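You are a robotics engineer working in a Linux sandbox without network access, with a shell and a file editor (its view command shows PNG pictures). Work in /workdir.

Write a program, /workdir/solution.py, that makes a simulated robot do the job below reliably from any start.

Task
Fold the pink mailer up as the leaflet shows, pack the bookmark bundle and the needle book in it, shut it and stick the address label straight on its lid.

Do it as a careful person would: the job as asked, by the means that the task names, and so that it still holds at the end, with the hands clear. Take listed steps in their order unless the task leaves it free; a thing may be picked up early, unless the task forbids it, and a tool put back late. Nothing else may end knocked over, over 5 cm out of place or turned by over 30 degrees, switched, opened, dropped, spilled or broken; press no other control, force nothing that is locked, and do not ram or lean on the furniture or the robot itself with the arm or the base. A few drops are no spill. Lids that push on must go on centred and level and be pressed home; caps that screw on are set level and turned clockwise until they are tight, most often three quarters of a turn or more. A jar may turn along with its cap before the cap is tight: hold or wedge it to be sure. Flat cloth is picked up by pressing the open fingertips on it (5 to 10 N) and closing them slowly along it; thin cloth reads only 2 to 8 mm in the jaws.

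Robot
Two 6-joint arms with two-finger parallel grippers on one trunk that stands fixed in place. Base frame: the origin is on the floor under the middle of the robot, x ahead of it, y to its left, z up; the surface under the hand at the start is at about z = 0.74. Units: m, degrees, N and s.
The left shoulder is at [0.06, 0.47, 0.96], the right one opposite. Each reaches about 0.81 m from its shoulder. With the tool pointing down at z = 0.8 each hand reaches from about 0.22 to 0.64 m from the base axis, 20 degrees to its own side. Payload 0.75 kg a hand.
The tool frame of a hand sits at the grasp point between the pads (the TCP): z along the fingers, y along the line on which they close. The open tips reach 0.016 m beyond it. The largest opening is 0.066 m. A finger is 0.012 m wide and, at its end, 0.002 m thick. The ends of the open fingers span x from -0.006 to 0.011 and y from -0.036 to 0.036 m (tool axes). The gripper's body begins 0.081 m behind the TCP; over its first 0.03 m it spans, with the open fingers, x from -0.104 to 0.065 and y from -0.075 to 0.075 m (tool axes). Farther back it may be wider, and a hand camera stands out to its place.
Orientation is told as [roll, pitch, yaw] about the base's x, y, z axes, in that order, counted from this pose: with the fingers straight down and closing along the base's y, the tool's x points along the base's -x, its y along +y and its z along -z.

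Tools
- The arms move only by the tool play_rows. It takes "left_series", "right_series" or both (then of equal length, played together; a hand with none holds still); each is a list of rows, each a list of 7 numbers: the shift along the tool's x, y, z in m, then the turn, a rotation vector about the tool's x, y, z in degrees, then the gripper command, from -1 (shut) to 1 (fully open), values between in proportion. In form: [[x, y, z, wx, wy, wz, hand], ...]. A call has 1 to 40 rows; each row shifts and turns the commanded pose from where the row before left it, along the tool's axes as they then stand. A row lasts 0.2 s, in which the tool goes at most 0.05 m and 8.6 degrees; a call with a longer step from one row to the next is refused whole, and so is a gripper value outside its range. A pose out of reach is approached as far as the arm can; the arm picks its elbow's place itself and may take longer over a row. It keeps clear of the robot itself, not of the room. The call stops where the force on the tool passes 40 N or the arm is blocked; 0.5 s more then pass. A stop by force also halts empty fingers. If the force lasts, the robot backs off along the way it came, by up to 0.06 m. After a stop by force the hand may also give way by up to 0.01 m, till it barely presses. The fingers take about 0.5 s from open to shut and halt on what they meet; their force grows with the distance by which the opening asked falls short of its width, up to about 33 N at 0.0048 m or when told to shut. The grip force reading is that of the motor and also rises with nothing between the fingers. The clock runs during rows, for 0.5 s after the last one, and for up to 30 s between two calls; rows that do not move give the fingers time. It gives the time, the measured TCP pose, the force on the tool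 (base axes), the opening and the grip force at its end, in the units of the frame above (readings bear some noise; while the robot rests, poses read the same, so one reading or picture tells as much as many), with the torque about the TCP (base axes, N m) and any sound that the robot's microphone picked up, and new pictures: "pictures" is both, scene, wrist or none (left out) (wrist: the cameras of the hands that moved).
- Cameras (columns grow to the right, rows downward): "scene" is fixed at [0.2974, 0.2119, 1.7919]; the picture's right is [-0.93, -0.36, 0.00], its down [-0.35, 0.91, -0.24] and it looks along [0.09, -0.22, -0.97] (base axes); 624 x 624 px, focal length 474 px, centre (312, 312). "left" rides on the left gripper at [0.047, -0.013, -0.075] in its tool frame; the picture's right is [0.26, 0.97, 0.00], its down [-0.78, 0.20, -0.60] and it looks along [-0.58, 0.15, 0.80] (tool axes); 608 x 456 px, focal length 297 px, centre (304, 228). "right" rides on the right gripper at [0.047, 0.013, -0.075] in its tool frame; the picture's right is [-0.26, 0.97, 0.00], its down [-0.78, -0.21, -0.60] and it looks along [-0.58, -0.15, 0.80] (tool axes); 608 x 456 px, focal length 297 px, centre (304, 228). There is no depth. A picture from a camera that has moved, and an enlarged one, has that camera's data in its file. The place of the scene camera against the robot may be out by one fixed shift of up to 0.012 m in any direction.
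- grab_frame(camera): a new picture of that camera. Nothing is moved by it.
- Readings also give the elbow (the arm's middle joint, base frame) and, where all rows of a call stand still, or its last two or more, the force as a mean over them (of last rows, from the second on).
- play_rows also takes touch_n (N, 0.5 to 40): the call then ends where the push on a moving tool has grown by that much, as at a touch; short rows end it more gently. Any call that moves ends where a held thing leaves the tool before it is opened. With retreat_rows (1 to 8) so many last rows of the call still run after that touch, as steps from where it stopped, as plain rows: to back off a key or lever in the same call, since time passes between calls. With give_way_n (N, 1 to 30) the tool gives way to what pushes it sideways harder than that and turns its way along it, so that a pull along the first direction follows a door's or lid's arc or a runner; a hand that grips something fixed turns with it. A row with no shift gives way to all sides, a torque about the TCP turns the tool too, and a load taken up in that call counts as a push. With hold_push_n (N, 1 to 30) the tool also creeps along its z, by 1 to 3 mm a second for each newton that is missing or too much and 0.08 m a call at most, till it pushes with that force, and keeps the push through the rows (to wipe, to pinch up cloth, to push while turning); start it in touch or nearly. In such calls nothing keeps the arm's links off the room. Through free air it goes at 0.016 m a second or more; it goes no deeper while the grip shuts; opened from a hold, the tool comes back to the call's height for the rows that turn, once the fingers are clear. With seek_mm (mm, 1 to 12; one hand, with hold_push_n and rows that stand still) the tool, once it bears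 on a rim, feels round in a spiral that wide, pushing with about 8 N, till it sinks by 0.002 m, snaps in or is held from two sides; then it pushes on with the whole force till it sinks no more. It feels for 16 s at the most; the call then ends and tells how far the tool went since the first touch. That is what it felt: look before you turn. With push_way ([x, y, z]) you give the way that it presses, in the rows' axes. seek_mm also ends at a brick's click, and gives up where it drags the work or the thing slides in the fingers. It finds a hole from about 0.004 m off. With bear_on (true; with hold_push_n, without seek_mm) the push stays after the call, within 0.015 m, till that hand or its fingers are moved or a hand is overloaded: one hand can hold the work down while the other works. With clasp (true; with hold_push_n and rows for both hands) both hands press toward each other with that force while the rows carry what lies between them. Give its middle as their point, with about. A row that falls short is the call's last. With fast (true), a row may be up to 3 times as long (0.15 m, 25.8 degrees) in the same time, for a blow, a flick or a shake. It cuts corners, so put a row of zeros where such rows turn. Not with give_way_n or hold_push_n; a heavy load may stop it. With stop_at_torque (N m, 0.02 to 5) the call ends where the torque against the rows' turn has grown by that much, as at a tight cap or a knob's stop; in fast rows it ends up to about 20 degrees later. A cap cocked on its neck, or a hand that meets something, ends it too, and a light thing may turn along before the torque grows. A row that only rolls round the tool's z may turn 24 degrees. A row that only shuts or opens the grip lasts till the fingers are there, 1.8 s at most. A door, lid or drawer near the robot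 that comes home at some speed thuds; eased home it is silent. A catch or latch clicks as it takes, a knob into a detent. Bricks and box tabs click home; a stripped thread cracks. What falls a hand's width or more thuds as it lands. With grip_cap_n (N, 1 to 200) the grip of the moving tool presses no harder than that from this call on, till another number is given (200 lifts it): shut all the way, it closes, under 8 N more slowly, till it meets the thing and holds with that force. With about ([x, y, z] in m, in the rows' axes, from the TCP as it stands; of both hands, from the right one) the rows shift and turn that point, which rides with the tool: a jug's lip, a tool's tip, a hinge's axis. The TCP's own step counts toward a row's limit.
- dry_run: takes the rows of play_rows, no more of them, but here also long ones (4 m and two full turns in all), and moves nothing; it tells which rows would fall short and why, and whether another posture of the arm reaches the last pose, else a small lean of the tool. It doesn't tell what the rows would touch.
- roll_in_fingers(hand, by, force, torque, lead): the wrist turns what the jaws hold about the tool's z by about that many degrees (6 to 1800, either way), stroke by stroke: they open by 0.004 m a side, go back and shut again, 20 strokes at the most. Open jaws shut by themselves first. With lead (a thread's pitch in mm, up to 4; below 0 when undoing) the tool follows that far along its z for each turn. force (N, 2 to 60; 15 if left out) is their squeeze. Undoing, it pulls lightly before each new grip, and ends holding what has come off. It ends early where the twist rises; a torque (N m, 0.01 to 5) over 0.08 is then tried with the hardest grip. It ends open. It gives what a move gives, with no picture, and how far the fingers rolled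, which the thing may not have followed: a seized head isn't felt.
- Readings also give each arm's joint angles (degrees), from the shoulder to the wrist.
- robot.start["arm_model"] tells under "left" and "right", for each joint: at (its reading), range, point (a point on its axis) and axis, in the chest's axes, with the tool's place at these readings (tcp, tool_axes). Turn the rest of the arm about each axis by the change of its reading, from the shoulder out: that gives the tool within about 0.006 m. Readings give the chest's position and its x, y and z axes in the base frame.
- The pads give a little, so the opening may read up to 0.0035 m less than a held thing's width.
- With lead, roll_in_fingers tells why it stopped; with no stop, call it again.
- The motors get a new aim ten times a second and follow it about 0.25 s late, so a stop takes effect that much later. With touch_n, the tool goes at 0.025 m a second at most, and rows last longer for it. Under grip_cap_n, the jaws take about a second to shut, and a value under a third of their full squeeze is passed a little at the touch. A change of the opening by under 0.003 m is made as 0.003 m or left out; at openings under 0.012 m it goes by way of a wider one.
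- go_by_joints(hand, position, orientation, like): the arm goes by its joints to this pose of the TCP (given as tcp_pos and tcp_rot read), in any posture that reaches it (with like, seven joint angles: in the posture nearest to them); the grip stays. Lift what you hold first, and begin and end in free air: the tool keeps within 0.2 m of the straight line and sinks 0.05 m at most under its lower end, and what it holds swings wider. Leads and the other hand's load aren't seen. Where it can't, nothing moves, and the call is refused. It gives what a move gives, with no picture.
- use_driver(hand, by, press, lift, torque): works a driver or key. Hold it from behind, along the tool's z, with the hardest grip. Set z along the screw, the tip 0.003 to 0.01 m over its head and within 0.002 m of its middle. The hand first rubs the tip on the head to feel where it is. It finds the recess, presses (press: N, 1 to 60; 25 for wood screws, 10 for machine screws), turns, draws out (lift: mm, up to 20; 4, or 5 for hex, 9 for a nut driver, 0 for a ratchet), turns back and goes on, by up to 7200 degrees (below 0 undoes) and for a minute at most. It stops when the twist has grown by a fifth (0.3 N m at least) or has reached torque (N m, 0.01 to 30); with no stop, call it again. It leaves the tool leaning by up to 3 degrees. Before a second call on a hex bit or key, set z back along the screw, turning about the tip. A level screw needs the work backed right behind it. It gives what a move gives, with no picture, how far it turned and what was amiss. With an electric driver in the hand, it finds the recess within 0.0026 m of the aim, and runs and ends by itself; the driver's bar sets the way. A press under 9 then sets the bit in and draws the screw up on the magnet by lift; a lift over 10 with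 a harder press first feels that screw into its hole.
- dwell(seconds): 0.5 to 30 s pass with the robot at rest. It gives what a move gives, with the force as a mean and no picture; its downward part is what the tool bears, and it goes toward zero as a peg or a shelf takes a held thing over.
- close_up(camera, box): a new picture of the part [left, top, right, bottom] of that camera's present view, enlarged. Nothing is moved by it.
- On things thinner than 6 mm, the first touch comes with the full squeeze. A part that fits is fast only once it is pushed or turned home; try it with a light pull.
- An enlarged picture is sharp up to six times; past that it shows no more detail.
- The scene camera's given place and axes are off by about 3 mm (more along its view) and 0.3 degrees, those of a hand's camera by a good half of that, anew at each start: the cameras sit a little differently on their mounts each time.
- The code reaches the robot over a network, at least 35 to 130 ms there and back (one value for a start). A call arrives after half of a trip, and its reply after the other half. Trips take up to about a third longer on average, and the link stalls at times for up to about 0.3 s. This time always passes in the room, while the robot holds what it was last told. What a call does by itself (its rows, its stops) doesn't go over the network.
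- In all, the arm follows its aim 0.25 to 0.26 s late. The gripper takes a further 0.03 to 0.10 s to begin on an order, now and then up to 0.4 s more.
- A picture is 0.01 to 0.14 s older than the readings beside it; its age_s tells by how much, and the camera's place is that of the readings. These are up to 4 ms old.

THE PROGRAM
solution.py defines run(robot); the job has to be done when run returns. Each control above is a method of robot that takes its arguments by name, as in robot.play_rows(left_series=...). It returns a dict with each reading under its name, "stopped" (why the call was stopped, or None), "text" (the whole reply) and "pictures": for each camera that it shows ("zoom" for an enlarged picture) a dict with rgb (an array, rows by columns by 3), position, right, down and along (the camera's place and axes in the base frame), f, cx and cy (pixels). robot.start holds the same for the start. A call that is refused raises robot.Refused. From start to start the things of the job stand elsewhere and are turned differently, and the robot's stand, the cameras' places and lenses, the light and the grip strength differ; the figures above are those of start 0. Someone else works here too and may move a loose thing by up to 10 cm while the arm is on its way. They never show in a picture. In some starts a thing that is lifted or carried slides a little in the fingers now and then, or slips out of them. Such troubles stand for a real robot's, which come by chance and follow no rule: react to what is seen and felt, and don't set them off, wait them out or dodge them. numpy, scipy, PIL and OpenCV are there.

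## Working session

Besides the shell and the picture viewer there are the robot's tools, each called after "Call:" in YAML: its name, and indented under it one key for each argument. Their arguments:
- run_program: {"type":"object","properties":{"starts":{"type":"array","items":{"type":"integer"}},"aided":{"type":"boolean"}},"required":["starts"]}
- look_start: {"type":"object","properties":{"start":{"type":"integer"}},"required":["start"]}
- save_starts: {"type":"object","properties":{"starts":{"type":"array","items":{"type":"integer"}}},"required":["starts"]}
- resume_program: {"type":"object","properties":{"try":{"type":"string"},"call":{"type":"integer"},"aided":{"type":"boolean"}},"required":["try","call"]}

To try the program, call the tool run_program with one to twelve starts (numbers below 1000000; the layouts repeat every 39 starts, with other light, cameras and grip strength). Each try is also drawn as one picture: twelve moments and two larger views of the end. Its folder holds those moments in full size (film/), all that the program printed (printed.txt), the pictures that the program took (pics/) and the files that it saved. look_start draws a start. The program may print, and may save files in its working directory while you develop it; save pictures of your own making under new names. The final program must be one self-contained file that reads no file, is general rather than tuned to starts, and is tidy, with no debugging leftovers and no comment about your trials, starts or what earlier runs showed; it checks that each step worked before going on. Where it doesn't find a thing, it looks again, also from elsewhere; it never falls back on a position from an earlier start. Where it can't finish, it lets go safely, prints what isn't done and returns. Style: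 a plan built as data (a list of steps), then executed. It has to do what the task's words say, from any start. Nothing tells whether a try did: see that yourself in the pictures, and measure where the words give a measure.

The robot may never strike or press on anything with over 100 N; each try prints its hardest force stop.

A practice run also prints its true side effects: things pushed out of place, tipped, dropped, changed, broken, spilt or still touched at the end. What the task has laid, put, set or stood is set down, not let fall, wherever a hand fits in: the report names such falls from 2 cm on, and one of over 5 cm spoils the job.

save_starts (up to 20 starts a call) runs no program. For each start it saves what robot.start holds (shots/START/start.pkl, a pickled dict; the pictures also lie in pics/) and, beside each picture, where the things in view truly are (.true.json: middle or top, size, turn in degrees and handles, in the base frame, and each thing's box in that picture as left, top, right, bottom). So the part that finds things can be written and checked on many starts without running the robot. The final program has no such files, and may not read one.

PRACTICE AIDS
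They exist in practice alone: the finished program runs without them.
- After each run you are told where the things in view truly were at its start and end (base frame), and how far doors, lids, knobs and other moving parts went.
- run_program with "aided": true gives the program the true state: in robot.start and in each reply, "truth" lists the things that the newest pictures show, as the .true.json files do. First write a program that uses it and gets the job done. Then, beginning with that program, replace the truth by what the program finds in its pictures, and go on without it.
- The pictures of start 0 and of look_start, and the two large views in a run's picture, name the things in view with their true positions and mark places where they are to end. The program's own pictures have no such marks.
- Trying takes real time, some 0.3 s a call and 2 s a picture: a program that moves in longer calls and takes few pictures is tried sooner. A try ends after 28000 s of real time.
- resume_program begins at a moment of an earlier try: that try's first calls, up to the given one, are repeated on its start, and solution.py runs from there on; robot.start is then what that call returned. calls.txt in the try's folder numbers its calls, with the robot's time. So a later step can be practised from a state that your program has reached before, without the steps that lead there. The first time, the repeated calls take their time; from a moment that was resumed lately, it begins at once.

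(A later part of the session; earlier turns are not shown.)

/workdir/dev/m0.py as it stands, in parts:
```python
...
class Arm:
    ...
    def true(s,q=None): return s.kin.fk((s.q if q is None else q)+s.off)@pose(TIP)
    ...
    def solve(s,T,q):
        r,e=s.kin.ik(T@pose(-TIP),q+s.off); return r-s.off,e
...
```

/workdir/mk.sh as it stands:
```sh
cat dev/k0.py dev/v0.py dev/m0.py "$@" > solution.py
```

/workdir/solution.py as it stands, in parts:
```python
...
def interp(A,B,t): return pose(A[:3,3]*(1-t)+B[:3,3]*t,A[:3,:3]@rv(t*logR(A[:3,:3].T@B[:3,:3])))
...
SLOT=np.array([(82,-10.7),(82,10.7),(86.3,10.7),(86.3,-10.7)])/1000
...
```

```bash
cd /workdir; cat > tmp/lay.py <<'E'
import json,glob,numpy as np
for n in range(39):
    t={}
    for f in glob.glob(f'shots/{n}/pics/*.true.json'):
        d=json.load(open(f)); d=d if isinstance(d,list) else d.get('things',d)
        for x in d: t[x['name']]=x
    m=t['pink mailer']; c=np.array(m['centre'][:2]); a=np.radians(m['yaw']); R=np.array([[np.cos(a),-np.sin(a)],[np.sin(a),np.cos(a)]])
    def rel(k):
        if k not in t: return '      -        '
        p=(np.array(t[k].get('centre',t[k].get('top'))[:2])-c)@R*1000; return f"{p[0]:4.0f} {p[1]:4.0f} {(t[k]['yaw']-m['yaw']+180)%360-180:4.0f}"
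    print(f"{n:2d} x{c[0]:.2f} y{c[1]:5.2f} yaw{m['yaw']+90:3.0f} |label",rel('address label'),'|tray',rel('white order tray'))
E
python3 tmp/lay.py
```

```text
 0 x0.36 y-0.02 yaw-24 |label  346  200   49 |tray -366   -6 -114
 1 x0.32 y 0.00 yaw -9 |label  380  100    4 |tray       -        
 2 x0.29 y-0.03 yaw -6 |label  346  134   20 |tray       -        
 3 x0.34 y-0.04 yaw-16 |label  341  188   24 |tray       -        
 4 x0.34 y-0.04 yaw-24 |label  303  209   16 |tray       -        
 5 x0.32 y-0.05 yaw -7 |label  340  111   41 |tray -362  116  100
 6 x0.34 y 0.01 yaw  8 |label  403  -38   -9 |tray -331   66  -94
 7 x0.34 y-0.09 yaw  8 |label  305   29  -15 |tray       -        
 8 x0.38 y-0.07 yaw-22 |label  268  171    0 |tray       -        
 9 x0.33 y-0.05 yaw 17 |label  315  -46  -18 |tray       -        
10 x0.31 y 0.06 yaw 22 |label  376  -96  -12 |tray -264  286   91
11 x0.30 y-0.02 yaw -8 |label  377  124    9 |tray       -        
12 x0.29 y-0.06 yaw-20 |label  306  211   33 |tray       -        
13 x0.33 y-0.01 yaw-13 |label  271  110   13 |tray -404   88 -164
14 x0.36 y-0.05 yaw 15 |label  273  -56  -11 |tray -359  151 -174
15 x0.35 y 0.02 yaw  5 |label  406    2    6 |tray       -        
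16 x0.37 y-0.00 yaw 27 |label  353 -131  -43 |tray -194  248  147
17 x0.37 y 0.03 yaw-28 |label  278  160   36 |tray -319 -146  -67
18 x0.38 y-0.01 yaw-24 |label  335  153   43 |tray -395  -17   -2
19 x0.27 y 0.06 yaw -9 |label  390  129    1 |tray -338   21   91
20 x0.37 y 0.01 yaw 18 |label  290  -92   -2 |tray       -        
21 x0.26 y-0.02 yaw-26 |label  291  200   28 |tray       -        
22 x0.26 y 0.07 yaw 16 |label  343  -15   -1 |tray       -        
23 x0.28 y-0.03 yaw-23 |label  334  188   30 |tray       -        
24 x0.38 y 0.10 yaw 11 |label  379  -24  -28 |tray -292  162   -7
25 x0.27 y 0.01 yaw  3 |label  390   20  -31 |tray -318  144  -52
26 x0.32 y-0.06 yaw-18 |label  239  130   17 |tray       -        
27 x0.32 y 0.01 yaw-16 |label  297  148   40 |tray       -        
28 x0.26 y-0.03 yaw-19 |label  277  181    8 |tray -431  -79  -56
29 x0.29 y 0.12 yaw-18 |label  380  170    8 |tray       -        
30 x0.32 y 0.10 yaw -4 |label  338   50  -16 |tray       -        
31 x0.38 y 0.01 yaw  0 |label  279    4    6 |tray       -        
32 x0.36 y 0.05 yaw -5 |label  355   62   39 |tray -408    4   73
33 x0.24 y 0.04 yaw  2 |label  381   62   30 |tray       -        
34 x0.32 y 0.17 yaw 25 |label  374 -129  -41 |tray -254  196  -51
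35 x0.30 y 0.07 yaw-29 |label  263  218   42 |tray -336 -128 -101
36 x0.24 y 0.09 yaw 26 |label  370  -97  -19 |tray -169  295  148
37 x0.28 y-0.03 yaw  7 |label  316   64  -25 |tray       -        
38 x0.35 y 0.04 yaw-19 |label  302  160   20 |tray -404  -56   61
```

```bash
cd /workdir; cat > dev/k1.py <<'E'
import pickle
import cv2
import numpy as np
from scipy.ndimage import map_coordinates
from scipy.optimize import least_squares
from scipy.spatial import cKDTree
from scipy.spatial.transform import Rotation
np.set_printoptions(precision=3,suppress=True,linewidth=160,legacy='1.25')
# All lengths in mm, all angles in degrees.
DOWN=np.diag([-1.,1,-1])
HANDS=('left','right')
def sd(a): return np.sin(np.radians(a))
def cd(a): return np.cos(np.radians(a))
def atan2d(y,x): return np.degrees(np.arctan2(y,x))
def wrap(a): return (a+180)%360-180
def unit(v): v=np.array(v,float); return v/np.linalg.norm(v)
def pose(p=(0,0,0),R=None):
    T=np.eye(4); T[:3,3]=p
    if R is not None: T[:3,:3]=R
    return T
def shift(x,y,z): return pose((x,y,z))
def Rx(a): c,s=cd(a),sd(a); return np.array([[1,0,0,0],[0,c,-s,0],[0,s,c,0],[0,0,0,1.]])
def Ry(a): c,s=cd(a),sd(a); return np.array([[c,0,s,0],[0,1,0,0],[-s,0,c,0],[0,0,0,1.]])
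def Rz(a): c,s=cd(a),sd(a); return np.array([[c,-s,0,0],[s,c,0,0],[0,0,1,0],[0,0,0,1.]])
def rv(v): return cv2.Rodrigues(np.radians(np.array(v,float)))[0]
def logR(R): return Rotation.from_matrix(R).as_rotvec(degrees=True)
def twist(x): return pose(x[:3],rv(x[3:6]))
def inv(T): return pose(-T[:3,:3].T@T[:3,3],T[:3,:3].T)
def at(T,p): return np.asarray(p,float)@T[:3,:3].T+T[:3,3]
def ortho(R): u,_,v=np.linalg.svd(R); return u@v
def between(A,B,t): return pose(A[:3,3]*(1-t)+B[:3,3]*t,A[:3,:3]@rv(t*logR(A[:3,:3].T@B[:3,:3])))
def apart(A,B): return np.linalg.norm(A[:3,3]-B[:3,3]),np.linalg.norm(logR(A[:3,:3].T@B[:3,:3]))
def aim(p,z,y):
    z=unit(z); y=unit(np.array(y,float)-z*np.dot(y,z)); return pose(p,np.c_[np.cross(y,z),y,z])
def read_pose(r,h): return pose(np.array(r[h+'_tcp_pos'])*1000,Rotation.from_euler('xyz',r[h+'_tcp_rot'],degrees=True).as_matrix()@DOWN)
SHOULDER={'left':np.array([60.,470,960]),'right':np.array([60.,-470,960])}
UPPER,ELBOW,FORE,HAND=300.,59.6,300.,199.8
LIMITS=np.array([[-175,175],[-104,70],[2,178],[-175,175],[-105,126],[-175,175.]])
def read_joints(r,h):
    s=-1 if h=='left' else 1
    return np.array(r[h+'_joint angles'])[[0,1,3,4,5,6]]*[s,1,1,s,1,s]
def links(h,q):
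    """frames at shoulder (2), elbow, forearm, wrist, TCP"""
    A=pose(SHOULDER[h])@Rz(q[0]); B=A@Ry(q[1]); C=B@shift(ELBOW,0,UPPER)@Ry(q[2]); D=C@shift(0,0,FORE)@Rz(q[3]); E=D@Ry(q[4])
    return A,B,C,D,E,E@Rz(q[5])@shift(0,0,HAND)
def fk(h,q): return links(h,q)[5]
def jacobian(h,q,p):
    L=links(h,q); ax=np.array([F[:3,k] for F,k in zip(L,(2,1,1,2,1,2))])
    return np.cross(ax,p-np.array([F[:3,3] for F in L])).T
def ik(h,T):
    """both wrist postures; None if too far"""
    w=T[:3,3]-HAND*T[:3,2]-SHOULDER[h]; r=np.hypot(w[0],w[1]); d=np.linalg.norm(w); u=np.hypot(UPPER,ELBOW); e=atan2d(ELBOW,UPPER)
    if d>u+FORE-.5: return []
    bend=np.degrees(np.arccos((d*d-u*u-FORE**2)/(2*u*FORE)))
    q1,q2,q3=atan2d(w[1],w[0]),atan2d(r,w[2])-atan2d(FORE*sd(bend),u+FORE*cd(bend))-e,bend+e
    R=(Rz(q1)@Ry(q2+q3))[:3,:3].T@T[:3,:3]
    a,b,c=atan2d(R[1,2],R[0,2]),atan2d(np.hypot(R[0,2],R[1,2]),R[2,2]),atan2d(R[2,1],-R[2,0])
    return [np.array([q1,q2,q3,a,b,c]),np.array([q1,q2,q3,wrap(a+180),-b,wrap(c+180)])]
def refine(h,T,q):
    for _ in range(3):
        L=links(h,q); F=L[5]; ax=np.array([A[:3,k] for A,k in zip(L,(2,1,1,2,1,2))])
        J=np.vstack([np.radians(jacobian(h,q,F[:3,3])),ax.T*3]); e=np.r_[T[:3,3]-F[:3,3],3*logR(T[:3,:3]@F[:3,:3].T)]
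        q=q+np.linalg.solve(J.T@J+.05*np.eye(6),J.T@e)
    return q
E
cat > tmp/z.py <<'E'
exec(open('dev/k1.py').read())
for n in (0,7,20):
  st=pickle.load(open(f'shots/{n}/start.pkl','rb'))
  for h in HANDS:
    q=read_joints(st,h); T=read_pose(st,h); print(apart(fk(h,q),T),q,ik(h,T)[0],refine(h,T,q)-q)
  print(st['chest position'],st['chest axes'], st['arm_model']['left']['range'],st['arm_model']['right']['range'])
E
python3 tmp/z.py
```

```text
(0.41817992073812293, 0.11711406254961351) [-40.5   6.6  83.   -0.1  91.2 -40.3] [-40.459   6.626  83.     -0.072  91.231 -40.357] [ 0.041  0.026  0.     0.028  0.031 -0.057]
(0.2721313889899302, 0.10733413885344616) [ 60.8  18.2  62.6   0.  100.1  60.5] [ 60.831  18.235  62.579  -0.044 100.079  60.621] [ 0.031  0.035 -0.021 -0.044 -0.021  0.121]
[-0.0002, 0.0001, 0.9601] [[1.0, 0.0, 0.0], [0.0, 1.0, 0.0], [0.0, 0.0, 1.0]] [[-175.0, 175.0], [-104.0, 70.0], [0.0, 0.0], [2.0, 178.0], [-175.0, 175.0], [-105.0, 126.0], [-175.0, 175.0]] [[-175.0, 175.0], [-104.0, 70.0], [0.0, 0.0], [2.0, 178.0], [-175.0, 175.0], [-105.0, 126.0], [-175.0, 175.0]]
(0.24588400814056807, 0.07664297815417198) [-50.3   7.7  78.7  -0.   94.5 -50.2] [-50.365   7.678  78.742   0.063  94.437 -50.258] [-0.065 -0.022  0.042  0.063 -0.063 -0.058]
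(0.623062048056649, 0.08541287141223274) [43.1 17.5 83.4 -0.1 80.1 42.9] [43.144 17.496 83.326 -0.105 80.094 42.959] [ 0.044 -0.004 -0.074 -0.005 -0.006  0.059]
[0.0, 0.0003, 0.96] [[1.0, 0.0004, 0.0], [-0.0004, 1.0, 0.0], [0.0, 0.0, 1.0]] [[-175.0, 175.0], [-104.0, 70.0], [0.0, 0.0], [2.0, 178.0], [-175.0, 175.0], [-105.0, 126.0], [-175.0, 175.0]] [[-175.0, 175.0], [-104.0, 70.0], [0.0, 0.0], [2.0, 178.0], [-175.0, 175.0], [-105.0, 126.0], [-175.0, 175.0]]
(0.4327032852986355, 0.10271201709903509) [-30.2   0.  104.9  -0.1  76.  -30. ] [-30.158  -0.102 104.961  -0.145  75.985 -30.02 ] [ 0.042 -0.102  0.061 -0.045 -0.015 -0.02 ]
(0.6375652091448328, 0.1563751471374715) [54.8 29.4 60.5  0.  91.3 54.4] [54.78  29.35  60.481 -0.035 91.25  54.475] [-0.02  -0.05  -0.019 -0.035 -0.05   0.075]
[-0.0001, 0.0001, 0.9601] [[1.0, 0.0, 0.0], [0.0, 1.0, 0.0], [0.0, 0.0, 1.0]] [[-175.0, 175.0], [-104.0, 70.0], [0.0, 0.0], [2.0, 178.0], [-175.0, 175.0], [-105.0, 126.0], [-175.0, 175.0]] [[-175.0, 175.0], [-104.0, 70.0], [0.0, 0.0], [2.0, 178.0], [-175.0, 175.0], [-105.0, 126.0], [-175.0, 175.0]]
```

```bash
cd /workdir; cat > dev/m1.py <<'E'
# ---------------------------------------------------------------- the arms
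PLAY=np.array([.13,.60,.35,.12,.12,.10])
STIFF=np.radians([150,530,450,156,74,21.])*1000
TIP=shift(2.5,0,16)
class Trouble(Exception): pass
class OutOfReach(Trouble): pass
class Swing:
    def __init__(s,T): s.T=T
class Push:
    def __init__(s,*F): s.F=np.array(F,float)
class Grip:
    def __init__(s,w,rows=3): s.w=w; s.rows=rows
class Arm:
    def __init__(s,h,r):
        s.h=h; s.off=np.zeros(6); s.mount=np.eye(4); s.sgn=np.zeros(6); s.F=np.zeros(3); s.width=66 if r[h+'_opening']>.06 else -5
        s.read(r); s.resync()
    def read(s,r): s.q=refine(s.h,read_pose(r,s.h),read_joints(r,s.h)); s.opening=r[s.h+'_opening']*1000
    def resync(s): s.qc=s.q.copy(); s.qd=s.q.copy(); s.F=np.zeros(3)
    def tip(s,q=None): return fk(s.h,(s.q if q is None else q)+s.off)@TIP
    def goal(s): return s.tip(s.qd)
    def solve(s,T,near,weight=(1,1,1,1,1,1)):
        qs=[q-s.off for q in ik(s.h,T@inv(TIP))]
        qs=[q for q in qs if np.all(q>LIMITS[:,0]+1.5) and np.all(q<LIMITS[:,1]-1.5)]
        if not qs: raise OutOfReach(f'the {s.h} hand cannot reach {T[:3,3].round()}')
        return min(qs,key=lambda q:np.abs((q-near)*weight).sum())
    def plan(s,way,speed,turn):
        q,width,F=s.qd,s.width,s.F; out=[]
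        for w in way:
            A=s.tip(q)
            if isinstance(w,Grip): width=w.w; out+=[(q,width,F)]*w.rows
            elif isinstance(w,Push): out+=[(q,width,F+(w.F-F)*t) for t in (1/3,2/3,1)]; F=w.F
            elif isinstance(w,Swing):
                end=s.solve(w.T,np.zeros(6),(0,0,0,1,0,.3)); t=np.linspace(0,1,101); fine=q+np.outer(t,end-q)
                k=np.cumsum(np.minimum(np.abs(fine[:,4]),20)**2+1); roll=q[3]+(end[3]-q[3])*(k-k[0])/(k[-1]-k[0])
                fine[:,5]+=fine[:,3]-roll; fine[:,3]=roll; fine[:,5]=np.clip(fine[:,5],-173,173)
                Ts=[s.tip(x) for x in fine[::10]]; d=np.array([apart(a,b) for a,b in zip(Ts,Ts[1:])])
                cost=np.r_[0,np.cumsum(np.max([d[:,0]/35,d[:,1]/6.5,np.abs(np.diff(fine[::10],axis=0)).max(1)/9],0))]+t[::10]*1e-6
                for c in np.linspace(0,cost[-1],int(cost[-1])+2)[1:]:
                    u=np.interp(c,cost,t[::10]); out.append((np.array([np.interp(u,t,x) for x in fine.T]),width,F))
                q=end
            else:
                d,a=apart(A,w); n=int(np.ceil(max(d/(speed*.2),a/(turn*.2),1))); t=0
                while t<1-1e-9:
                    dt=min(1/n,1-t)
                    while True:
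                        nxt=s.solve(between(A,w,t+dt),q)
                        if np.abs(nxt-q).max()<9: break
                        dt/=2
                        if dt<.02/n: raise OutOfReach(f'the {s.h} wrist cannot follow to {w[:3,3].round()}')
                    t+=dt; q=nxt; out.append((q,width,F))
        return out
    def rows(s,steps):
        """commands that lead the soft, sticky joints to the wanted angles and push"""
        out=[]; s.expect=s.q.copy()
        for qd,width,F in steps:
            load=jacobian(s.h,qd+s.off,s.tip(qd)[:3,3]).T@F/STIFF
            d=np.where(np.abs(qd-s.qd)>.03,qd-s.qd,load) if F.any() else qd-s.expect
            moves=np.abs(d)>(.005 if F.any() else .03)
            s.sgn=np.where(moves,np.sign(d),s.sgn); s.expect=np.where(moves,qd,s.expect)
            qc=qd+PLAY*s.sgn+load; A,B=fk(s.h,s.qc),fk(s.h,qc); D=inv(A)@B
            k=min(1,48/(apart(A,B)[0]+1e-9),8.3/(apart(A,B)[1]+1e-9))
            if k<1: qc=s.qc+(qc-s.qc)*k*.97; D=inv(A)@fk(s.h,qc)
            out.append([*map(float,D[:3,3]/1000),*map(float,logR(D[:3,:3])),float(np.clip(width/33-1,-1,1))])
            s.qc,s.qd,s.F,s.width=qc,qd,F,width
        return out
    def force(s):
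        J=jacobian(s.h,s.q+s.off,s.tip()[:3,3]); w=1/(STIFF*PLAY+50)
        return np.linalg.lstsq(J.T*w[:,None],STIFF*(s.qc-s.q-PLAY*s.sgn*.5)*w,rcond=None)[0]
class Rig:
    def __init__(s,robot):
        s.robot=robot; s.arm={h:Arm(h,robot.start) for h in HANDS}; s.last=robot.start; s.n=0; s.scene=robot.start['pictures']['scene']
    def call(s,name,**k):
        r=getattr(s.robot,name)(**k); s.n+=1
        if 'time_s' in r and 'left_tcp_pos' in r:
            s.last=r
            for a in s.arm.values(): a.read(r)
        if 'truth' in r: s.truth=r['truth']
        return r
    def play(s,steps,free=True,hold=0,**opt):
        n=max(map(len,steps.values()))+hold; steps={h:p+p[-1:]*(n-len(p)) for h,p in steps.items()}
        if hasattr(s.robot,'watch'): s.robot.watch(s,steps)
        for k in range(0,n,40):
            r=s.call('play_rows',**{h+'_series':s.arm[h].rows(p[k:k+40]) for h,p in steps.items()},**opt)
            if 'short' in r['text']: print(s.n,[l[:150] for l in r['text'].split('\n') if 'short' in l])
            if r['stopped']:
                print('STOP',s.n,r['stopped'])
                for h in steps: s.arm[h].resync()
                return r
        for h in steps:
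            a=s.arm[h]
            if (free is True or h in (free or ())) and not a.F.any(): a.qc=refine(h,fk(h,a.qc)@between(np.eye(4),inv(fk(h,a.expect))@fk(h,a.q),.7),a.qc)
        return r
    def move(s,speed=60,turn=25,free=True,opt={},hold=0,**ways):
        return s.play({h:s.arm[h].plan(w,speed,turn) for h,w in ways.items()},free,hold,**opt)
    def settle(s,*hs): return s.move(**{h:[Grip(s.arm[h].width,2)] for h in hs})
E
cat > dev/v1.py <<'E'
# ---------------------------------------------------------------- the mailer
TABLE=740; THICK=2.8
def mirrored(half): return half+[(-x,y) for x,y in half[::-1]]
EAR=[(87.4,54.5),(130.5,54.5),(134.6,58.8),(134.6,92.3),(109.5,106.7),(87.4,108.2)]
# name: parent, point on the crease, way from the crease into the panel, outline
PANELS={'base':(None,None,None,mirrored([(90.8,-51.5),(90.8,51.5)])),
 'front':('base',(0,-51.5),(0,-1),mirrored([(0.01,-99.3),(5.5,-100.8),(9.5,-104.8),(11,-110.3),(88,-110.3),(88,-51.5)])),
 'back':('base',(0,51.5),(0,1),mirrored([(88,51.5),(88,110.5)])),
 'lid':('back',(0,110.5),(0,1),mirrored([(80,110.5),(80,209.9)])),
 'tuck':('lid',(0,209.9),(0,1),mirrored([(74.8,209.9),(74.8,241),(73,248.8),(68.2,255.8),(61.2,260.3),(53,262)]))}
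for side,sg in(('R',1),('L',-1)):
    for name,parent,x,poly in[('front ear','front',87.4,[(x,-y) for x,y in EAR[::-1]]),('back ear','back',87.4,EAR),
      ('outer','base',90.8,[(90.8,-53),(149.8,-53),(149.8,53),(90.8,53)]),('top',side+' outer',149.8,[(149.8,-48.7),(156.6,-48.7),(156.6,48.7),(149.8,48.7)]),
      ('inner',side+' top',156.6,[(156.6,-48.4),(213.3,-45.6),(213.3,-10),(216.2,-8),(216.2,8),(213.3,10),(213.3,45.6),(156.6,48.4)]),
      ('wing','lid',79.5,[(79.5,112),(86.5,113.7),(94.7,117),(102.7,122.2),(112.7,131.6),(120.6,141.6),(129.1,155),(129.1,185.5),(79.5,203)])]:
        PANELS[side+' '+name]=(parent,(sg*x,0),(sg,0),[(sg*a,b) for a,b in poly][::sg])
def folded(name,folds):
    """takes points of the flat blank to where they are with these crease angles"""
    parent,p,d,_=PANELS[name]
    if parent is None: return np.eye(4)
    C=shift(*p,THICK/2)
    return folded(parent,folds)@C@pose(R=rv(folds.get(name,0)*np.array([d[1],-d[0],0])))@inv(C)
HALF=[(0,-99.3),(5.5,-100.8),(9.5,-104.8),(11,-110.3),(88,-110.3),(88,-108.2),(109.5,-106.7),(134.6,-92.3),(134.6,-58.8),(130.5,-54.5),(130.5,-53),(150.3,-53),(150.3,-48.7),(213.3,-45.6),(213.3,-10),(216.2,-8),(216.2,8),(213.3,10),(213.3,45.6),(150.3,48.7),(150.3,53),(130.5,53),(130.5,54.5),(134.6,58.8),(134.6,92.3),(109.5,106.7),(88,108.2),(88,110.8),(86.5,113.7),(94.7,117),(102.7,122.2),(112.7,131.6),(120.6,141.6),(129.1,155),(129.1,185.5),(80,203),(80,210),(74.8,210),(74.8,241),(73,248.8),(68.2,255.8),(61.2,260.3),(53,262)]
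OUT=np.array(mirrored(HALF)[:-1]); SLOT=np.array([(82,-10.7),(82,10.7),(86.3,10.7),(86.3,-10.7)])
def cam_pose(c): return pose(np.array(c['position'])*1000,ortho(np.c_[c['right'],c['down'],c['along']]))
def project(c,T,P):
    d=(P-T[:3,3])@T[:3,:3]; return d[...,:2]/np.maximum(d[...,2:],1)*c['f']+[c['cx']-.5,c['cy']-.5]
def samples(poly,step=1):
    P=[];D=[]; poly=np.array(poly,float)
    for a,b in zip(poly,np.roll(poly,-1,0)):
        l=np.linalg.norm(b-a); n=max(1,int(l/step)); t=(np.arange(n)+.5)/n
        P.append(a+np.outer(t,b-a)); D.append(np.tile((b-a)/l,(n,1)))
    return np.vstack(P),np.vstack(D)
def edge_points(rgb):
    im=cv2.GaussianBlur(rgb.astype('f4'),(0,0),1.0); F=im[...,0]-im[...,1]; S=im.sum(2)+30; H=F/S
    gx=cv2.Sobel(F,cv2.CV_32F,1,0)/8; gy=cv2.Sobel(F,cv2.CV_32F,0,1)/8; g=np.hypot(gx,gy)
    v,u=np.nonzero(g>6); n=-np.c_[gx[v,u],gy[v,u]]/g[v,u][:,None]; p=np.c_[u,v].astype(float)
    get=lambda I,q: map_coordinates(I,[q[:,1],q[:,0]],order=1,mode='nearest')
    a,b,c=get(g,p-n),g[v,u],get(g,p+n); k=(b>=a)&(b>c)
    p=p+n*(0.5*(a-c)/np.minimum(a-2*b+c,-1e-6))[:,None]
    k&=(get(H,p-3*n)>0.04)&(get(H,p+3.5*n)<-0.04)&(get(S,p-3*n)>250)
    return p[k],n[k]
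def fit_flat(c,T0,M):
    p,n=edge_points(c['rgb'])
    P,D=map(np.vstack,zip(*[samples(x) for x in (OUT,SLOT,(SLOT*[-1,1])[::-1])]))
    P=at(M,np.c_[P,0*P[:,0]+2.6]); D=np.c_[D,0*D[:,0]]@M[:3,:3].T
    x=np.zeros(6); mk=lambda x:T0@twist(x)
    for s in [25,25,20,15,10,8,6,4,3,2,1.5,1,1,.7,.7,.7]:
        T=mk(x); u=project(c,T,P); t=project(c,T,P+.1*D)-u; t/=np.linalg.norm(t,axis=1)[:,None]+1e-12; N=np.c_[-t[:,1],t[:,0]]
        W=3*s+4
        d,j=cKDTree(np.c_[u,N*W]).query(np.c_[p,n*W])
        res=lambda x:((project(c,mk(x),P[j])-p)*N[j]).sum(1)
        r=res(x); w=1/(1+(r/s)**2)**2*(d<4*s+3)
        J=np.stack([(res(x+1e-3*e)-r)/1e-3 for e in np.eye(6)],1)
        pr=np.diag(1/np.array([10]*3+[4]*3)**2)*(5*s)**2
        x=x-np.linalg.solve(J.T@(w[:,None]*J)+pr,J.T@(w*r)+pr@x)
    return mk(x),w.mean(),np.linalg.inv(J.T@(w[:,None]*J)+1e-6*np.eye(6))
E
cat > dev/d1.py <<'E'
# ---------------------------------------------------------------- dev helpers
NAMES={'front':'front wall','back':'back wall','lid':'lid','tuck':'tuck flap'}
for s_,n_ in(('R','right'),('L','left')):
    for a_,b_ in(('front ear','front ear'),('back ear','back ear'),('outer','outer wall'),('top','wall top'),('inner','inner wall'),('wing','lid wing')): NAMES[s_+' '+a_]=n_+' '+b_
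def mailer_truth(tr):
    m={x['name']:x for x in tr}['pink mailer']; return shift(m['centre'][0]*1000,m['centre'][1]*1000,TABLE)@Rz(m['yaw'])
def calibrate(rig,M):
    if hasattr(rig.robot,'watch'): return M
    views=[]
    for (X,Y,Z,tilt,yaw,pit) in [(130,20,120,10,0,0),(110,-30,110,35,10,25),(120,60,130,25,70,10),(140,0,100,20,-35,20)]:
        r=rig.move(**{h:[Swing(pose(at(M,(-sg*X,Y,Z)),(Rx(-sg*tilt)@Ry(pit)@Rz(-sg*yaw))[:3,:3]@DOWN))] for h,sg in zip(HANDS,(1,-1))},hold=3,opt=dict(pictures='wrist'))
        for h in HANDS:
            c=r['pictures'][h]; T,w,cov=fit_flat(c,cam_pose(c),M)
            if w>.4: views.append((h,rig.arm[h].q.copy(),inv(read_pose(r,h))@cam_pose(c),T,cov))
            else: print('bad view',h,w)
    def err(x,v):
        h,q,C,T,cov=v; y=x[:12] if h=='left' else x[12:24]
        D=inv(fk(h,q+y[:6])@C@twist(y[6:]))@M@shift(x[24],x[25],0)@Rz(x[26])@inv(M)@T
        return np.r_[D[:3,3],logR(D[:3,:3])]
    W=[np.linalg.cholesky(np.linalg.inv(v[4]+np.diag([.5]*3+[.09]*3)**2)).T for v in views]
    sig=np.r_[np.tile([.4,.4,.5,1,1,4,1.5,1.5,1.5,.17,.17,.17],2),.5,.5,.35]
    x=least_squares(lambda x:np.r_[np.concatenate([w@err(x,v) for w,v in zip(W,views)]),x/sig],np.zeros(27),x_scale=sig).x
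    for h,y in zip(HANDS,(x[:12],x[12:24])): rig.arm[h].off=y[:6]; rig.arm[h].mount=twist(y[6:])
    return M@shift(x[24],x[25],0)@Rz(x[26])
def snap(rig,M,name,c=(0,20,30),w=150):
    if hasattr(rig.robot,'watch'): return
    cam=rig.scene; p=at(M,c); T=cam_pose(cam); u=project(cam,T,p); k=w*cam['f']/at(inv(T),p)[2]
    r=rig.call('close_up',camera='scene',box=[int(np.clip(v,0,624)) for v in (u[0]-k,u[1]-k,u[0]+k,u[1]+k)])
    cv2.imwrite(f's{rig.n:03d}_{name}.png',r['pictures']['zoom']['rgb'][...,::-1])
def angles(rig,*names):
    if hasattr(rig.robot,'watch'): return ''
    t={}
    for cam in('scene','left','right'):
        rig.call('grab_frame',camera=cam); t.update({x['name']:x for x in rig.truth})
        if names and all('pink mailer '+NAMES[n] in t for n in names): break
    rig.true={n:t['pink mailer '+v]['now'] for n,v in NAMES.items() if 'pink mailer '+v in t}; m=t.get('pink mailer',{})
    if m: rig.trueM=mailer_truth([m])
    ab=lambda n:''.join(w[0] for w in n.split()).upper() if ' ' in n else n
    return ' '.join(f"{ab(n)}={v:.0f}" for n,v in rig.true.items() if (n in names if names else abs(v)>1.5))+(f" @{(np.array(m['centre'])*1000).round().astype(int)}{m['yaw']:.0f}" if m else '')
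def mark(rig,name,**k):
    if hasattr(rig.robot,'watch'): return
    pickle.dump(dict(rig={n:v for n,v in rig.__dict__.items() if n not in('robot','arm','last')},arm={h:a.__dict__ for h,a in rig.arm.items()},**k),open(name+'.pkl','wb')); print('mark',name,rig.n)
def resume(robot,path):
    d=pickle.load(open('/workdir/runs/'+path+'.pkl','rb'))
    rig=Rig.__new__(Rig); rig.__dict__.update(d['rig']); rig.robot=robot; rig.last=robot.start; rig.arm={}
    for h in HANDS: a=rig.arm[h]=Arm.__new__(Arm); a.__dict__.update(d['arm'][h])
    return rig,d
E
echo 'cat dev/k1.py dev/m1.py dev/v1.py dev/d1.py "$@" > solution.py' > mk.sh
cat > dev/fake.py <<'E'
"""offline stand-in: python3 dev/fake.py START  (runs solution.py; checks reach, joints)"""
import sys,json,glob,pickle,numpy as np
G={}; exec(open('solution.py').read(),G); globals().update({k:v for k,v in G.items() if k[0]!='_'})
class Fake:
    def __init__(s,n):
        s.start=pickle.load(open(f'shots/{n}/start.pkl','rb')); t={}
        for f in glob.glob(f'shots/{n}/pics/*.true.json'):
            d=json.load(open(f)); t.update({x['name']:x for x in (d if isinstance(d,list) else d['things'])})
        s.start['truth']=list(t.values()); s.r=dict(s.start); s.n=0; s.rows=0
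    def watch(s,rig,steps):
        s.rig=rig; o=[]
        for h,p in steps.items():
            Q=np.array([x[0] for x in p]); o.append(f"{h[0]} {Q[-1].round().astype(int)} |j6|min {np.abs(Q[:,4]).min():.0f}")
        s.rows+=len(p)
        if '-v' in sys.argv: print('   ',len(p),*o)
    def play_rows(s,**k):
        for h in HANDS:
            if h+'_series' in k:
                a=s.rig.arm[h]; T=fk(h,a.qd); sg=-1 if h=='left' else 1
                s.r[h+'_tcp_pos']=T[:3,3]/1000; s.r[h+'_tcp_rot']=Rotation.from_matrix(T[:3,:3]@DOWN).as_euler('xyz',degrees=True)
                s.r[h+'_joint angles']=np.insert(a.qd*[sg,1,1,sg,1,sg],2,0); s.r[h+'_opening']=(a.width if a.width>0 else 60)/1000
        return dict(s.r,text='',stopped=None)
    def dwell(s,**k): return dict(s.r,text='',stopped=None)
f=Fake(int(sys.argv[1])); G['run'](f); print('rows',f.rows)
E
cat > dev/e9.py <<'E'
def run(robot):
    rig=Rig(robot); M=calibrate(rig,mailer_truth(robot.start['truth'])); A=lambda:angles(rig,'front')
    def P(Z,t,w=66,Y=-46,X=-55): return M@aim((X,Y,Z),(0,-sd(t),-cd(t)),(0,1,0))@shift(0,-w/2,0)
    def R(X,Y,Z,t,az=35):
        d=np.array([-cd(az),sd(az),0]); return M@aim((X,Y,Z),d*sd(t)-[0,0,cd(t)],d)@shift(0,33,0)
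    rig.move(right=[Swing(R(110,-125,60,30)),R(110,-125,20,42)],left=[Swing(P(100,0)),P(30,-2)],speed=120)
    rig.move(left=[P(10,-2)],right=[R(100,-120,5,42)],speed=40); rig.settle('left','right')
    rig.move(left=[P(2.6,-2),Push(0,0,-12)],speed=20,free=False)
    rig.move(left=[Grip(0,9)],free=False,opt=dict(grip_cap_n=7)); a=rig.arm['left']; w=a.opening; Y=-46-(66-w)/2
    a.qd=a.solve(P(2.6,-2,w,Y),a.qd)
    rig.move(left=[P(2.6,6,w,Y)],speed=20,turn=15,free=False); print(w,A())
    rig.move(right=[R(78,-102,4,42)],speed=30); print(angles(rig))
    L=lambda z:M@aim((-40,5,z),(.6,0,-1),(0,1,0))
    rig.move(left=[Grip(66),Push(0,0,0),P(40,0),Grip(0),L(40),L(8)],free=False,opt=dict(grip_cap_n=200)); rig.settle('left')
    rig.move(left=[L(3),Push(0,0,-20)],speed=20,free=False); print(A()); mark(rig,'under',M=M)
    arc=lambda a,r=50:R(72,-51.5-r*cd(a),1.4+r*sd(a),42-min(a,90)*.15,35+min(a,90)*.4)
    a0=5
    for top,wait in ((45,0),(90,0),(90,0),(90,30),(115,0),(130,0),(150,0)):
        rig.move(right=[arc(a) for a in np.linspace(a0,top,6)],speed=50,free=False); x=A(); a0=top*.3; F=M[:3,:3].T@rig.arm['right'].force()
        if top in(45,150): snap(rig,M,'top',(30,-50,20),120)
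        if wait: rig.call('dwell',seconds=wait)
        rig.move(right=[arc(a) for a in np.linspace(top,a0,6)],speed=60,free=False); y=A()
        print(top,x,y,F.round(1),(M[:3,:3].T@rig.arm['right'].force()).round(1))
E
sh mk.sh dev/e9.py; python3 dev/fake.py 24 -v | grep -v '^[0-9]'
```

```text
    33 r [ 62  30 116 162   8 -75] |j6|min 2 l [-56  28 108   3  44  21] |j6|min 44
    3 l [-56  30 108   3  41  21] |j6|min 41 r [ 63  34 113 165   9 -78] |j6|min 8
    2 l [-56  30 108   3  41  21] |j6|min 41 r [ 63  34 113 165   9 -78] |j6|min 9
    5 l [-56  31 108   3  40  21] |j6|min 40
    9 l [-56  31 108   3  40  21] |j6|min 40
    3 l [-52  33 105  -7  46  32] |j6|min 42
    5 r [ 63  37 106 153   5 -66] |j6|min 5

    27 l [-37  31 116 -67  22 103] |j6|min 22
    2 l [-37  31 116 -67  22 103] |j6|min 22
    5 l [-37  32 116 -68  22 105] |j6|min 22
Traceback (most recent call last):
  File "/workdir/dev/fake.py", line 24, in <module>
    f=Fake(int(sys.argv[1])); G['run'](f); print('rows',f.rows)
                              ~~~~~~~~^^^
  File "<string>", line 282, in run
  File "<string>", line 158, in move
  File "<string>", line 113, in plan
OutOfReach: the right wrist cannot follow to [305.  33. 768.]
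```

```bash
cd /workdir; python3 - <<'E'
s=open('dev/e9.py').read()
s=s.replace("def R(X,Y,Z,t,az=35)","def R(X,Y,Z,t,az=15)").replace("R(110,-125,60,30)),R(110,-125,20,42)","R(110,-125,70,58)),R(110,-125,20,58)").replace(",5,42)",",5,58)").replace(",4,42)",",4,58)").replace("42-min(a,90)*.15,35+min(a,90)*.4","58,15+min(a,90)*.3")
open('dev/e9.py','w').write(s)
E
sh mk.sh dev/e9.py; python3 dev/fake.py 24 -v | grep -v '^[0-9]' | cut -c1-60 | head -18
```

```text
    18 r [ 53  34 121 -48 -39 112] |j6|min 4 l [-56  28 108 
    3 l [-56  30 108   3  41  21] |j6|min 41 r [ 53  38 118 
    2 l [-56  30 108   3  41  21] |j6|min 41 r [ 53  38 118 
    5 l [-56  31 108   3  40  21] |j6|min 40
    9 l [-56  31 108   3  40  21] |j6|min 40
    3 l [-52  33 105  -7  46  32] |j6|min 42
    5 r [ 54  40 111 -50 -36 116] |j6|min 36

    27 l [-37  31 116 -67  22 103] |j6|min 22
    2 l [-37  31 116 -67  22 103] |j6|min 22
    5 l [-37  32 116 -68  22 105] |j6|min 22

    6 r [ 58  35 112 -27 -27 107] |j6|min 27
    6 r [ 56  39 112 -43 -33 113] |j6|min 27
    11 r [ 60  35 108   3 -21  88] |j6|min 21
    7 r [ 57  37 112 -36 -31 111] |j6|min 21
    11 r [ 60  35 108   3 -21  88] |j6|min 21
    7 r [ 57  37 112 -36 -31 111] |j6|min 21
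```

Call:
run_program:
  starts: [24]
  aided: true

```text
start 24: the program crashed; ended at 0 s after 0 calls; force stops 0; side effects: none; picture: runs/020_start24/film.png
truly, at the start (base frame, m): pink mailer middle [0.38, 0.101, 0.741], turned -79.0 degrees; bookmark bundle middle [0.538, 0.422, 0.753], turned -84.0 degrees; pink mailer inside top [0.384, 0.102, 0.743], turned -79.0 degrees; needle book middle [0.433, 0.414, 0.753], turned -90.0 degrees; address label middle [0.429, -0.276, 0.815], turned -107.0 degrees; pink mailer right front ear middle [0.322, -0.022, 0.741], turned to -0.0 degrees (shut 90.0, open 0.0); pink mailer right outer wall middle [0.402, -0.017, 0.741], turned to -0.0 degrees (shut 90.0, open 0.0); pink mailer front wall middle [0.301, 0.086, 0.741], turned to 0.0 degrees (shut 90.0, open 0.0); pink mailer right wall top middle [0.409, -0.05, 0.741], turned to -0.0 degrees (shut 90.0, open 0.0); pink mailer right inner wall middle [0.414, -0.081, 0.741], turned to -0.0 degrees (shut 90.0, open 0.0); white order tray middle [0.483, 0.418, 0.746], turned -86.0 degrees; pink mailer left lid wing middle [0.519, 0.23, 0.741], turned to 0.0 degrees (shut 90.0, open 0.0); pink mailer left back ear middle [0.437, 0.224, 0.741], turned to 0.0 degrees (shut 90.0, open 0.0); pink mailer left inner wall middle [0.345, 0.283, 0.741], turned to -0.0 degrees (shut 90.0, open 0.0); pink mailer right back ear middle [0.479, 0.008, 0.741], turned to 0.0 degrees (shut 90.0, open 0.0); pink mailer left wall top middle [0.351, 0.252, 0.741], turned to -0.0 degrees (shut 90.0, open 0.0)
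truly, at the end (base frame, m): pink mailer middle [0.38, 0.101, 0.741], turned -79.0 degrees; bookmark bundle middle [0.538, 0.422, 0.753], turned -84.0 degrees; pink mailer inside top [0.384, 0.102, 0.743], turned -79.0 degrees; needle book middle [0.433, 0.414, 0.753], turned -90.0 degrees; address label middle [0.429, -0.276, 0.815], turned -107.0 degrees; pink mailer right front ear middle [0.322, -0.022, 0.741], turned to -0.0 degrees (shut 90.0, open 0.0); pink mailer right outer wall middle [0.402, -0.017, 0.741], turned to -0.0 degrees (shut 90.0, open 0.0); pink mailer front wall middle [0.301, 0.086, 0.741], turned to 0.0 degrees (shut 90.0, open 0.0); pink mailer right wall top middle [0.409, -0.05, 0.741], turned to -0.0 degrees (shut 90.0, open 0.0); pink mailer right inner wall middle [0.414, -0.081, 0.741], turned to -0.0 degrees (shut 90.0, open 0.0); white order tray middle [0.483, 0.418, 0.746], turned -86.0 degrees; pink mailer left lid wing middle [0.519, 0.23, 0.741], turned to 0.0 degrees (shut 90.0, open 0.0); pink mailer left back ear middle [0.437, 0.224, 0.741], turned to 0.0 degrees (shut 90.0, open 0.0); pink mailer left inner wall middle [0.345, 0.283, 0.741], turned to -0.0 degrees (shut 90.0, open 0.0); pink mailer right back ear middle [0.479, 0.008, 0.741], turned to 0.0 degrees (shut 90.0, open 0.0); pink mailer left wall top middle [0.351, 0.252, 0.741], turned to -0.0 degrees (shut 90.0, open 0.0)
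truly, parts that move: pink mailer right front ear turns from 90 (shut) to 0 (open) degrees: -0 at the start, -0 to -0 on the way, -0 at the end; pink mailer right outer wall turns from 90 (shut) to 0 (open) degrees: -0 at the start, -0 to -0 on the way, -0 at the end; pink mailer front wall turns from 90 (shut) to 0 (open) degrees: 0 at the start, 0 to 0 on the way, 0 at the end; pink mailer right wall top turns from 90 (shut) to 0 (open) degrees: -0 at the start, -0 to -0 on the way, -0 at the end; pink mailer right inner wall turns from 90 (shut) to 0 (open) degrees: -0 at the start, -0 to -0 on the way, -0 at the end; pink mailer left lid wing turns from 90 (shut) to 0 (open) degrees: 0 at the start, 0 to 0 on the way, 0 at the end; pink mailer left back ear turns from 90 (shut) to 0 (open) degrees: 0 at the start, 0 to 0 on the way, 0 at the end; pink mailer left inner wall turns from 90 (shut) to 0 (open) degrees: -0 at the start, -0 to -0 on the way, -0 at the end
Traceback (most recent call last):
  File "solution.py", line 269, in run
    rig.move(right=[Swing(R(110,-125,70,58)),R(110,-125,20,58)],left=[Swing(P(100,0)),P(30,-2)],speed=120)
    ~~~~~~~~^^^^^^^^^^^^^^^^^^^^^^^^^^^^^^^^^^^^^^^^^^^^^^^^^^^^^^^^^^^^^^^^^^^^^^^^^^^^^^^^^^^^^^^^^^^^^^
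  File "solution.py", line 158, in move
    return s.play({h:s.arm[h].plan(w,speed,turn) for h,w in ways.items()},free,hold,**opt)
           ~~~~~~^^^^^^^^^^^^^^^^^^^^^^^^^^^^^^^^^^^^^^^^^^^^^^^^^^^^^^^^^^^^^^^^^^^^^^^^^
  File "solution.py", line 145, in play
    if hasattr(s.robot,'watch'): s.robot.watch(s,steps)
                                 ~~~~~~~~~~~~~^^^^^^^^^
TypeError: Robot.__getattr__.<locals>.call() takes 0 positional arguments but 2 were given
```

```bash
cd /workdir; sed -i "s/hasattr(s.robot,'watch')/FAKE/; s/hasattr(rig.robot,'watch')/FAKE/" dev/m1.py dev/d1.py; echo "FAKE=False" >> dev/k1.py; sed -i "s/^f=Fake/G['FAKE']=True; f=Fake/" dev/fake.py; sh mk.sh dev/e9.py; python3 dev/fake.py 24 | tail -1
```

```text
rows 213
```

Call:
run_program:
  starts: [24]
  aided: true

```text
start 24: the program ran to its end; ended at 109 s after 50 calls; force stops 0; side effects: order box is still touched; picture: runs/021_start24/film.png
truly, at the start (base frame, m): pink mailer middle [0.38, 0.101, 0.741], turned -79.0 degrees; bookmark bundle middle [0.538, 0.422, 0.753], turned -84.0 degrees; pink mailer inside top [0.384, 0.102, 0.743], turned -79.0 degrees; needle book middle [0.433, 0.414, 0.753], turned -90.0 degrees; address label middle [0.429, -0.276, 0.815], turned -107.0 degrees; pink mailer right front ear middle [0.322, -0.022, 0.741], turned to -0.0 degrees (shut 90.0, open 0.0); pink mailer right outer wall middle [0.402, -0.017, 0.741], turned to -0.0 degrees (shut 90.0, open 0.0); pink mailer front wall middle [0.301, 0.086, 0.741], turned to 0.0 degrees (shut 90.0, open 0.0); pink mailer right wall top middle [0.409, -0.05, 0.741], turned to -0.0 degrees (shut 90.0, open 0.0); pink mailer right inner wall middle [0.414, -0.081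, 0.741], turned to -0.0 degrees (shut 90.0, open 0.0); white order tray middle [0.483, 0.418, 0.746], turned -86.0 degrees; pink mailer left lid wing middle [0.519, 0.23, 0.741], turned to 0.0 degrees (shut 90.0, open 0.0); pink mailer left back ear middle [0.437, 0.224, 0.741], turned to 0.0 degrees (shut 90.0, open 0.0); pink mailer left inner wall middle [0.345, 0.283, 0.741], turned to -0.0 degrees (shut 90.0, open 0.0); pink mailer right back ear middle [0.479, 0.008, 0.741], turned to 0.0 degrees (shut 90.0, open 0.0); pink mailer left wall top middle [0.351, 0.252, 0.741], turned to -0.0 degrees (shut 90.0, open 0.0)
truly, at the end (base frame, m): pink mailer middle [0.387, 0.108, 0.741], turned -76.0 degrees; bookmark bundle middle [0.537, 0.422, 0.753], turned -84.0 degrees; pink mailer inside top [0.391, 0.109, 0.743], turned -76.0 degrees; needle book middle [0.433, 0.416, 0.753], turned -90.0 degrees; address label middle [0.429, -0.276, 0.815], turned -107.0 degrees; pink mailer left outer wall middle [0.358, 0.225, 0.742], turned to 0.1 degrees (shut 90.0, open 0.0); pink mailer right front ear middle [0.336, -0.018, 0.742], turned to 0.0 degrees (shut 90.0, open 0.0); pink mailer front wall middle [0.308, 0.088, 0.742], turned to 0.8 degrees (shut 90.0, open 0.0); pink mailer back wall middle [0.465, 0.127, 0.741], turned to 0.0 degrees (shut 90.0, open 0.0); pink mailer left front ear middle [0.283, 0.195, 0.742], turned to 0.0 degrees (shut 90.0, open 0.0); pink mailer left back ear middle [0.438, 0.234, 0.742], turned to 0.1 degrees (shut 90.0, open 0.0); pink mailer left wall top middle [0.35, 0.257, 0.742], turned to 0.0 degrees (shut 90.0, open 0.0); pink mailer right outer wall middle [0.415, -0.009, 0.742], turned to 0.2 degrees (shut 90.0, open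 0.0); pink mailer right wall top middle [0.423, -0.041, 0.742], turned to -0.0 degrees (shut 90.0, open 0.0); pink mailer left inner wall middle [0.342, 0.288, 0.742], turned to 0.0 degrees (shut 90.0, open 0.0); pink mailer lid middle [0.542, 0.146, 0.742], turned to -0.0 degrees (shut 90.0, open 0.0)
truly, parts that move: pink mailer right front ear turns from 90 (shut) to 0 (open) degrees: -0 at the start, -0.4 to -0 on the way, 0 at the end; pink mailer right outer wall turns from 90 (shut) to 0 (open) degrees: -0 at the start, -0 to 0.3 on the way, 0.2 at the end; pink mailer front wall turns from 90 (shut) to 0 (open) degrees: 0 at the start, 0 to 8.8 on the way, 0.8 at the end; pink mailer right wall top turns from 90 (shut) to 0 (open) degrees: -0 at the start, -0 to -0 on the way, -0 at the end; pink mailer right inner wall turns from 90 (shut) to 0 (open) degrees: -0 at the start, -0 to -0 on the way, -0 at the end; pink mailer left lid wing turns from 90 (shut) to 0 (open) degrees: 0 at the start, 0 to 0 on the way, 0 at the end; pink mailer left back ear turns from 90 (shut) to 0 (open) degrees: 0 at the start, 0 to 0.1 on the way, 0.1 at the end; pink mailer left inner wall turns from 90 (shut) to 0 (open) degrees: -0 at the start, -0 to -0 on the way, 0 at the end
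65.10000000000001 front=9 @[380 101 741]-79
front=4 @[384 108 742]-76
front=1 @[387 108 741]-76
mark under 19
45 front=1 @[387 108 741]-76 front=1 @[387 108 741]-76 [ 5.3 -3.9  0.5] [ 28.8 -21.   14.4]
90 front=1 @[387 108 741]-76 front=1 @[387 108 741]-76 [-13.4  12.1 -13.2] [ 17.5 -13.1  12.6]
90 front=1 @[387 108 741]-76 front=1 @[387 108 741]-76 [-8.1  7.4 -8.4] [ 57.2 -41.2  36.9]
90 front=1 @[387 108 741]-76 front=1 @[387 108 741]-76 [-7.5  6.5 -5.5] [ 32.1 -23.6  22.2]
115 front=1 @[387 108 741]-76 front=1 @[387 108 741]-76 [ -9.2   9.2 -11.2] [11.2 -7.2  8.8]
130 front=1 @[387 108 741]-76 front=1 @[387 108 741]-76 [ 7.2 -5.5  3. ] [ 56.7 -42.9  39.1]
150 front=1 @[387 108 741]-76 front=1 @[387 108 741]-76 [10.2 -8.1 11.6] [ 71.1 -55.8  48.2]
```

```bash
cd /workdir; python3 - <<'E'
s=open('dev/m1.py').read()
s=s.replace("""J=jacobian(s.h,s.q+s.off,s.tip()[:3,3]); w=1/(STIFF*PLAY+50)
        return np.linalg.lstsq(J.T*w[:,None],STIFF*(s.qc-s.q-PLAY*s.sgn*.5)*w,rcond=None)[0]""","""w=1/(STIFF*(PLAY+.05)); J=jacobian(s.h,s.q+s.off,s.tip()[:3,3]).T*w[:,None]
        return np.linalg.solve(J.T@J+np.eye(3)/8**2,J.T@(STIFF*(s.qc-s.q-PLAY*s.sgn*.7)*w))""")
open('dev/m1.py','w').write(s)
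E
cat > dev/e10.py <<'E'
def run(robot):
    rig=Rig(robot); M=calibrate(rig,mailer_truth(robot.start['truth'])); A=lambda:angles(rig,'R front ear'); a=rig.arm['right']
    def P(Z,t,w,X=80,Y=-75): return M@aim((X,Y,Z),(sd(t),0,-cd(t)),(-1,0,0))@shift(0,-w/2,0)
    rig.move(left=[Swing(pose([330,300,950],DOWN))],right=[Grip(60),Swing(P(100,0,60)),P(30,-2,60)],speed=120); w=a.opening
    rig.move(right=[P(10,-2,w)],speed=40); rig.settle('right')
    rig.move(right=[P(2.6,-2,w),Push(0,0,-12)],speed=20,free=False)
    rig.move(right=[Grip(0,9)],free=False,opt=dict(grip_cap_n=5)); X=80+(w-a.opening)/2; w=a.opening
    a.qd=a.solve(P(2.6,-2,w,X),a.qd)
    rig.move(right=[P(2.6,20,w,X)],speed=20,turn=15,free=False); print(A())
    rig.move(right=[Grip(66),Push(0,0,0),P(60,10,66)],free=False,opt=dict(grip_cap_n=200)); print(A())
    L=lambda z:M@aim((-10,-75,z),(.3,0,-1),(-1,0,0))
    def R(X,Z,t,Y=-75): return M@aim((X,Y,Z),(-sd(t),0,-cd(t)),(-1,0,0))@shift(0,33,0)
    rig.move(right=[Swing(R(150,70,55)),R(150,20,55)],speed=100)
    rig.move(left=[Grip(0),Swing(L(80)),L(8)],right=[R(145,6,55)],speed=100); rig.settle('left','right')
    rig.move(left=[L(3),Push(0,0,-25)],right=[R(140,3,55),R(125,3,55)],speed=20,free=False); print(A()); mark(rig,'under',M=M)
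    arc=lambda a,r=38:R(87.4+r*cd(a)+1.4*sd(a),1.4+r*sd(a)-1.4*cd(a),55-max(0,a-90)*.7)
    a0=10
    for top,wait in ((45,0),(90,0),(90,0),(90,30),(110,0),(120,0),(130,0),(140,0),(150,0),(165,0)):
        rig.move(right=[arc(a) for a in np.linspace(a0,top,8)],speed=50,free=False); x=A(); a0=top*.35; F=M[:3,:3].T@a.force(); p=at(inv(M),at(a.tip(),(0,-33,0)))
        if top in(165,): snap(rig,M,'top',(70,-75,20),80)
        if wait: rig.call('dwell',seconds=wait)
        rig.move(right=[arc(a) for a in np.linspace(top,a0,8)],speed=60,free=False); y=A()
        print(top,x,y[:7],F.round(1),(M[:3,:3].T@a.force()).round(1),round(atan2d(p[2]-1.4,p[0]-87.4)))
E
sh mk.sh dev/e10.py; python3 dev/fake.py 24 -v | grep -v '^[0-9]' | cut -c1-80 | grep -o 'min [0-9]*' | tr '\n' ' '
```

```text
min 71 min 60 min 58 min 58 min 57 min 57 min 60 min 80 min 46 min 25 min 25 min 24 min 43 min 43 min 42 min 42 min 42 min 42 min 42 min 42 min 35 min 35 min 35 min 35 min 35 min 35 min 35 min 35 min 35 min 35 min 35 min 35 
```

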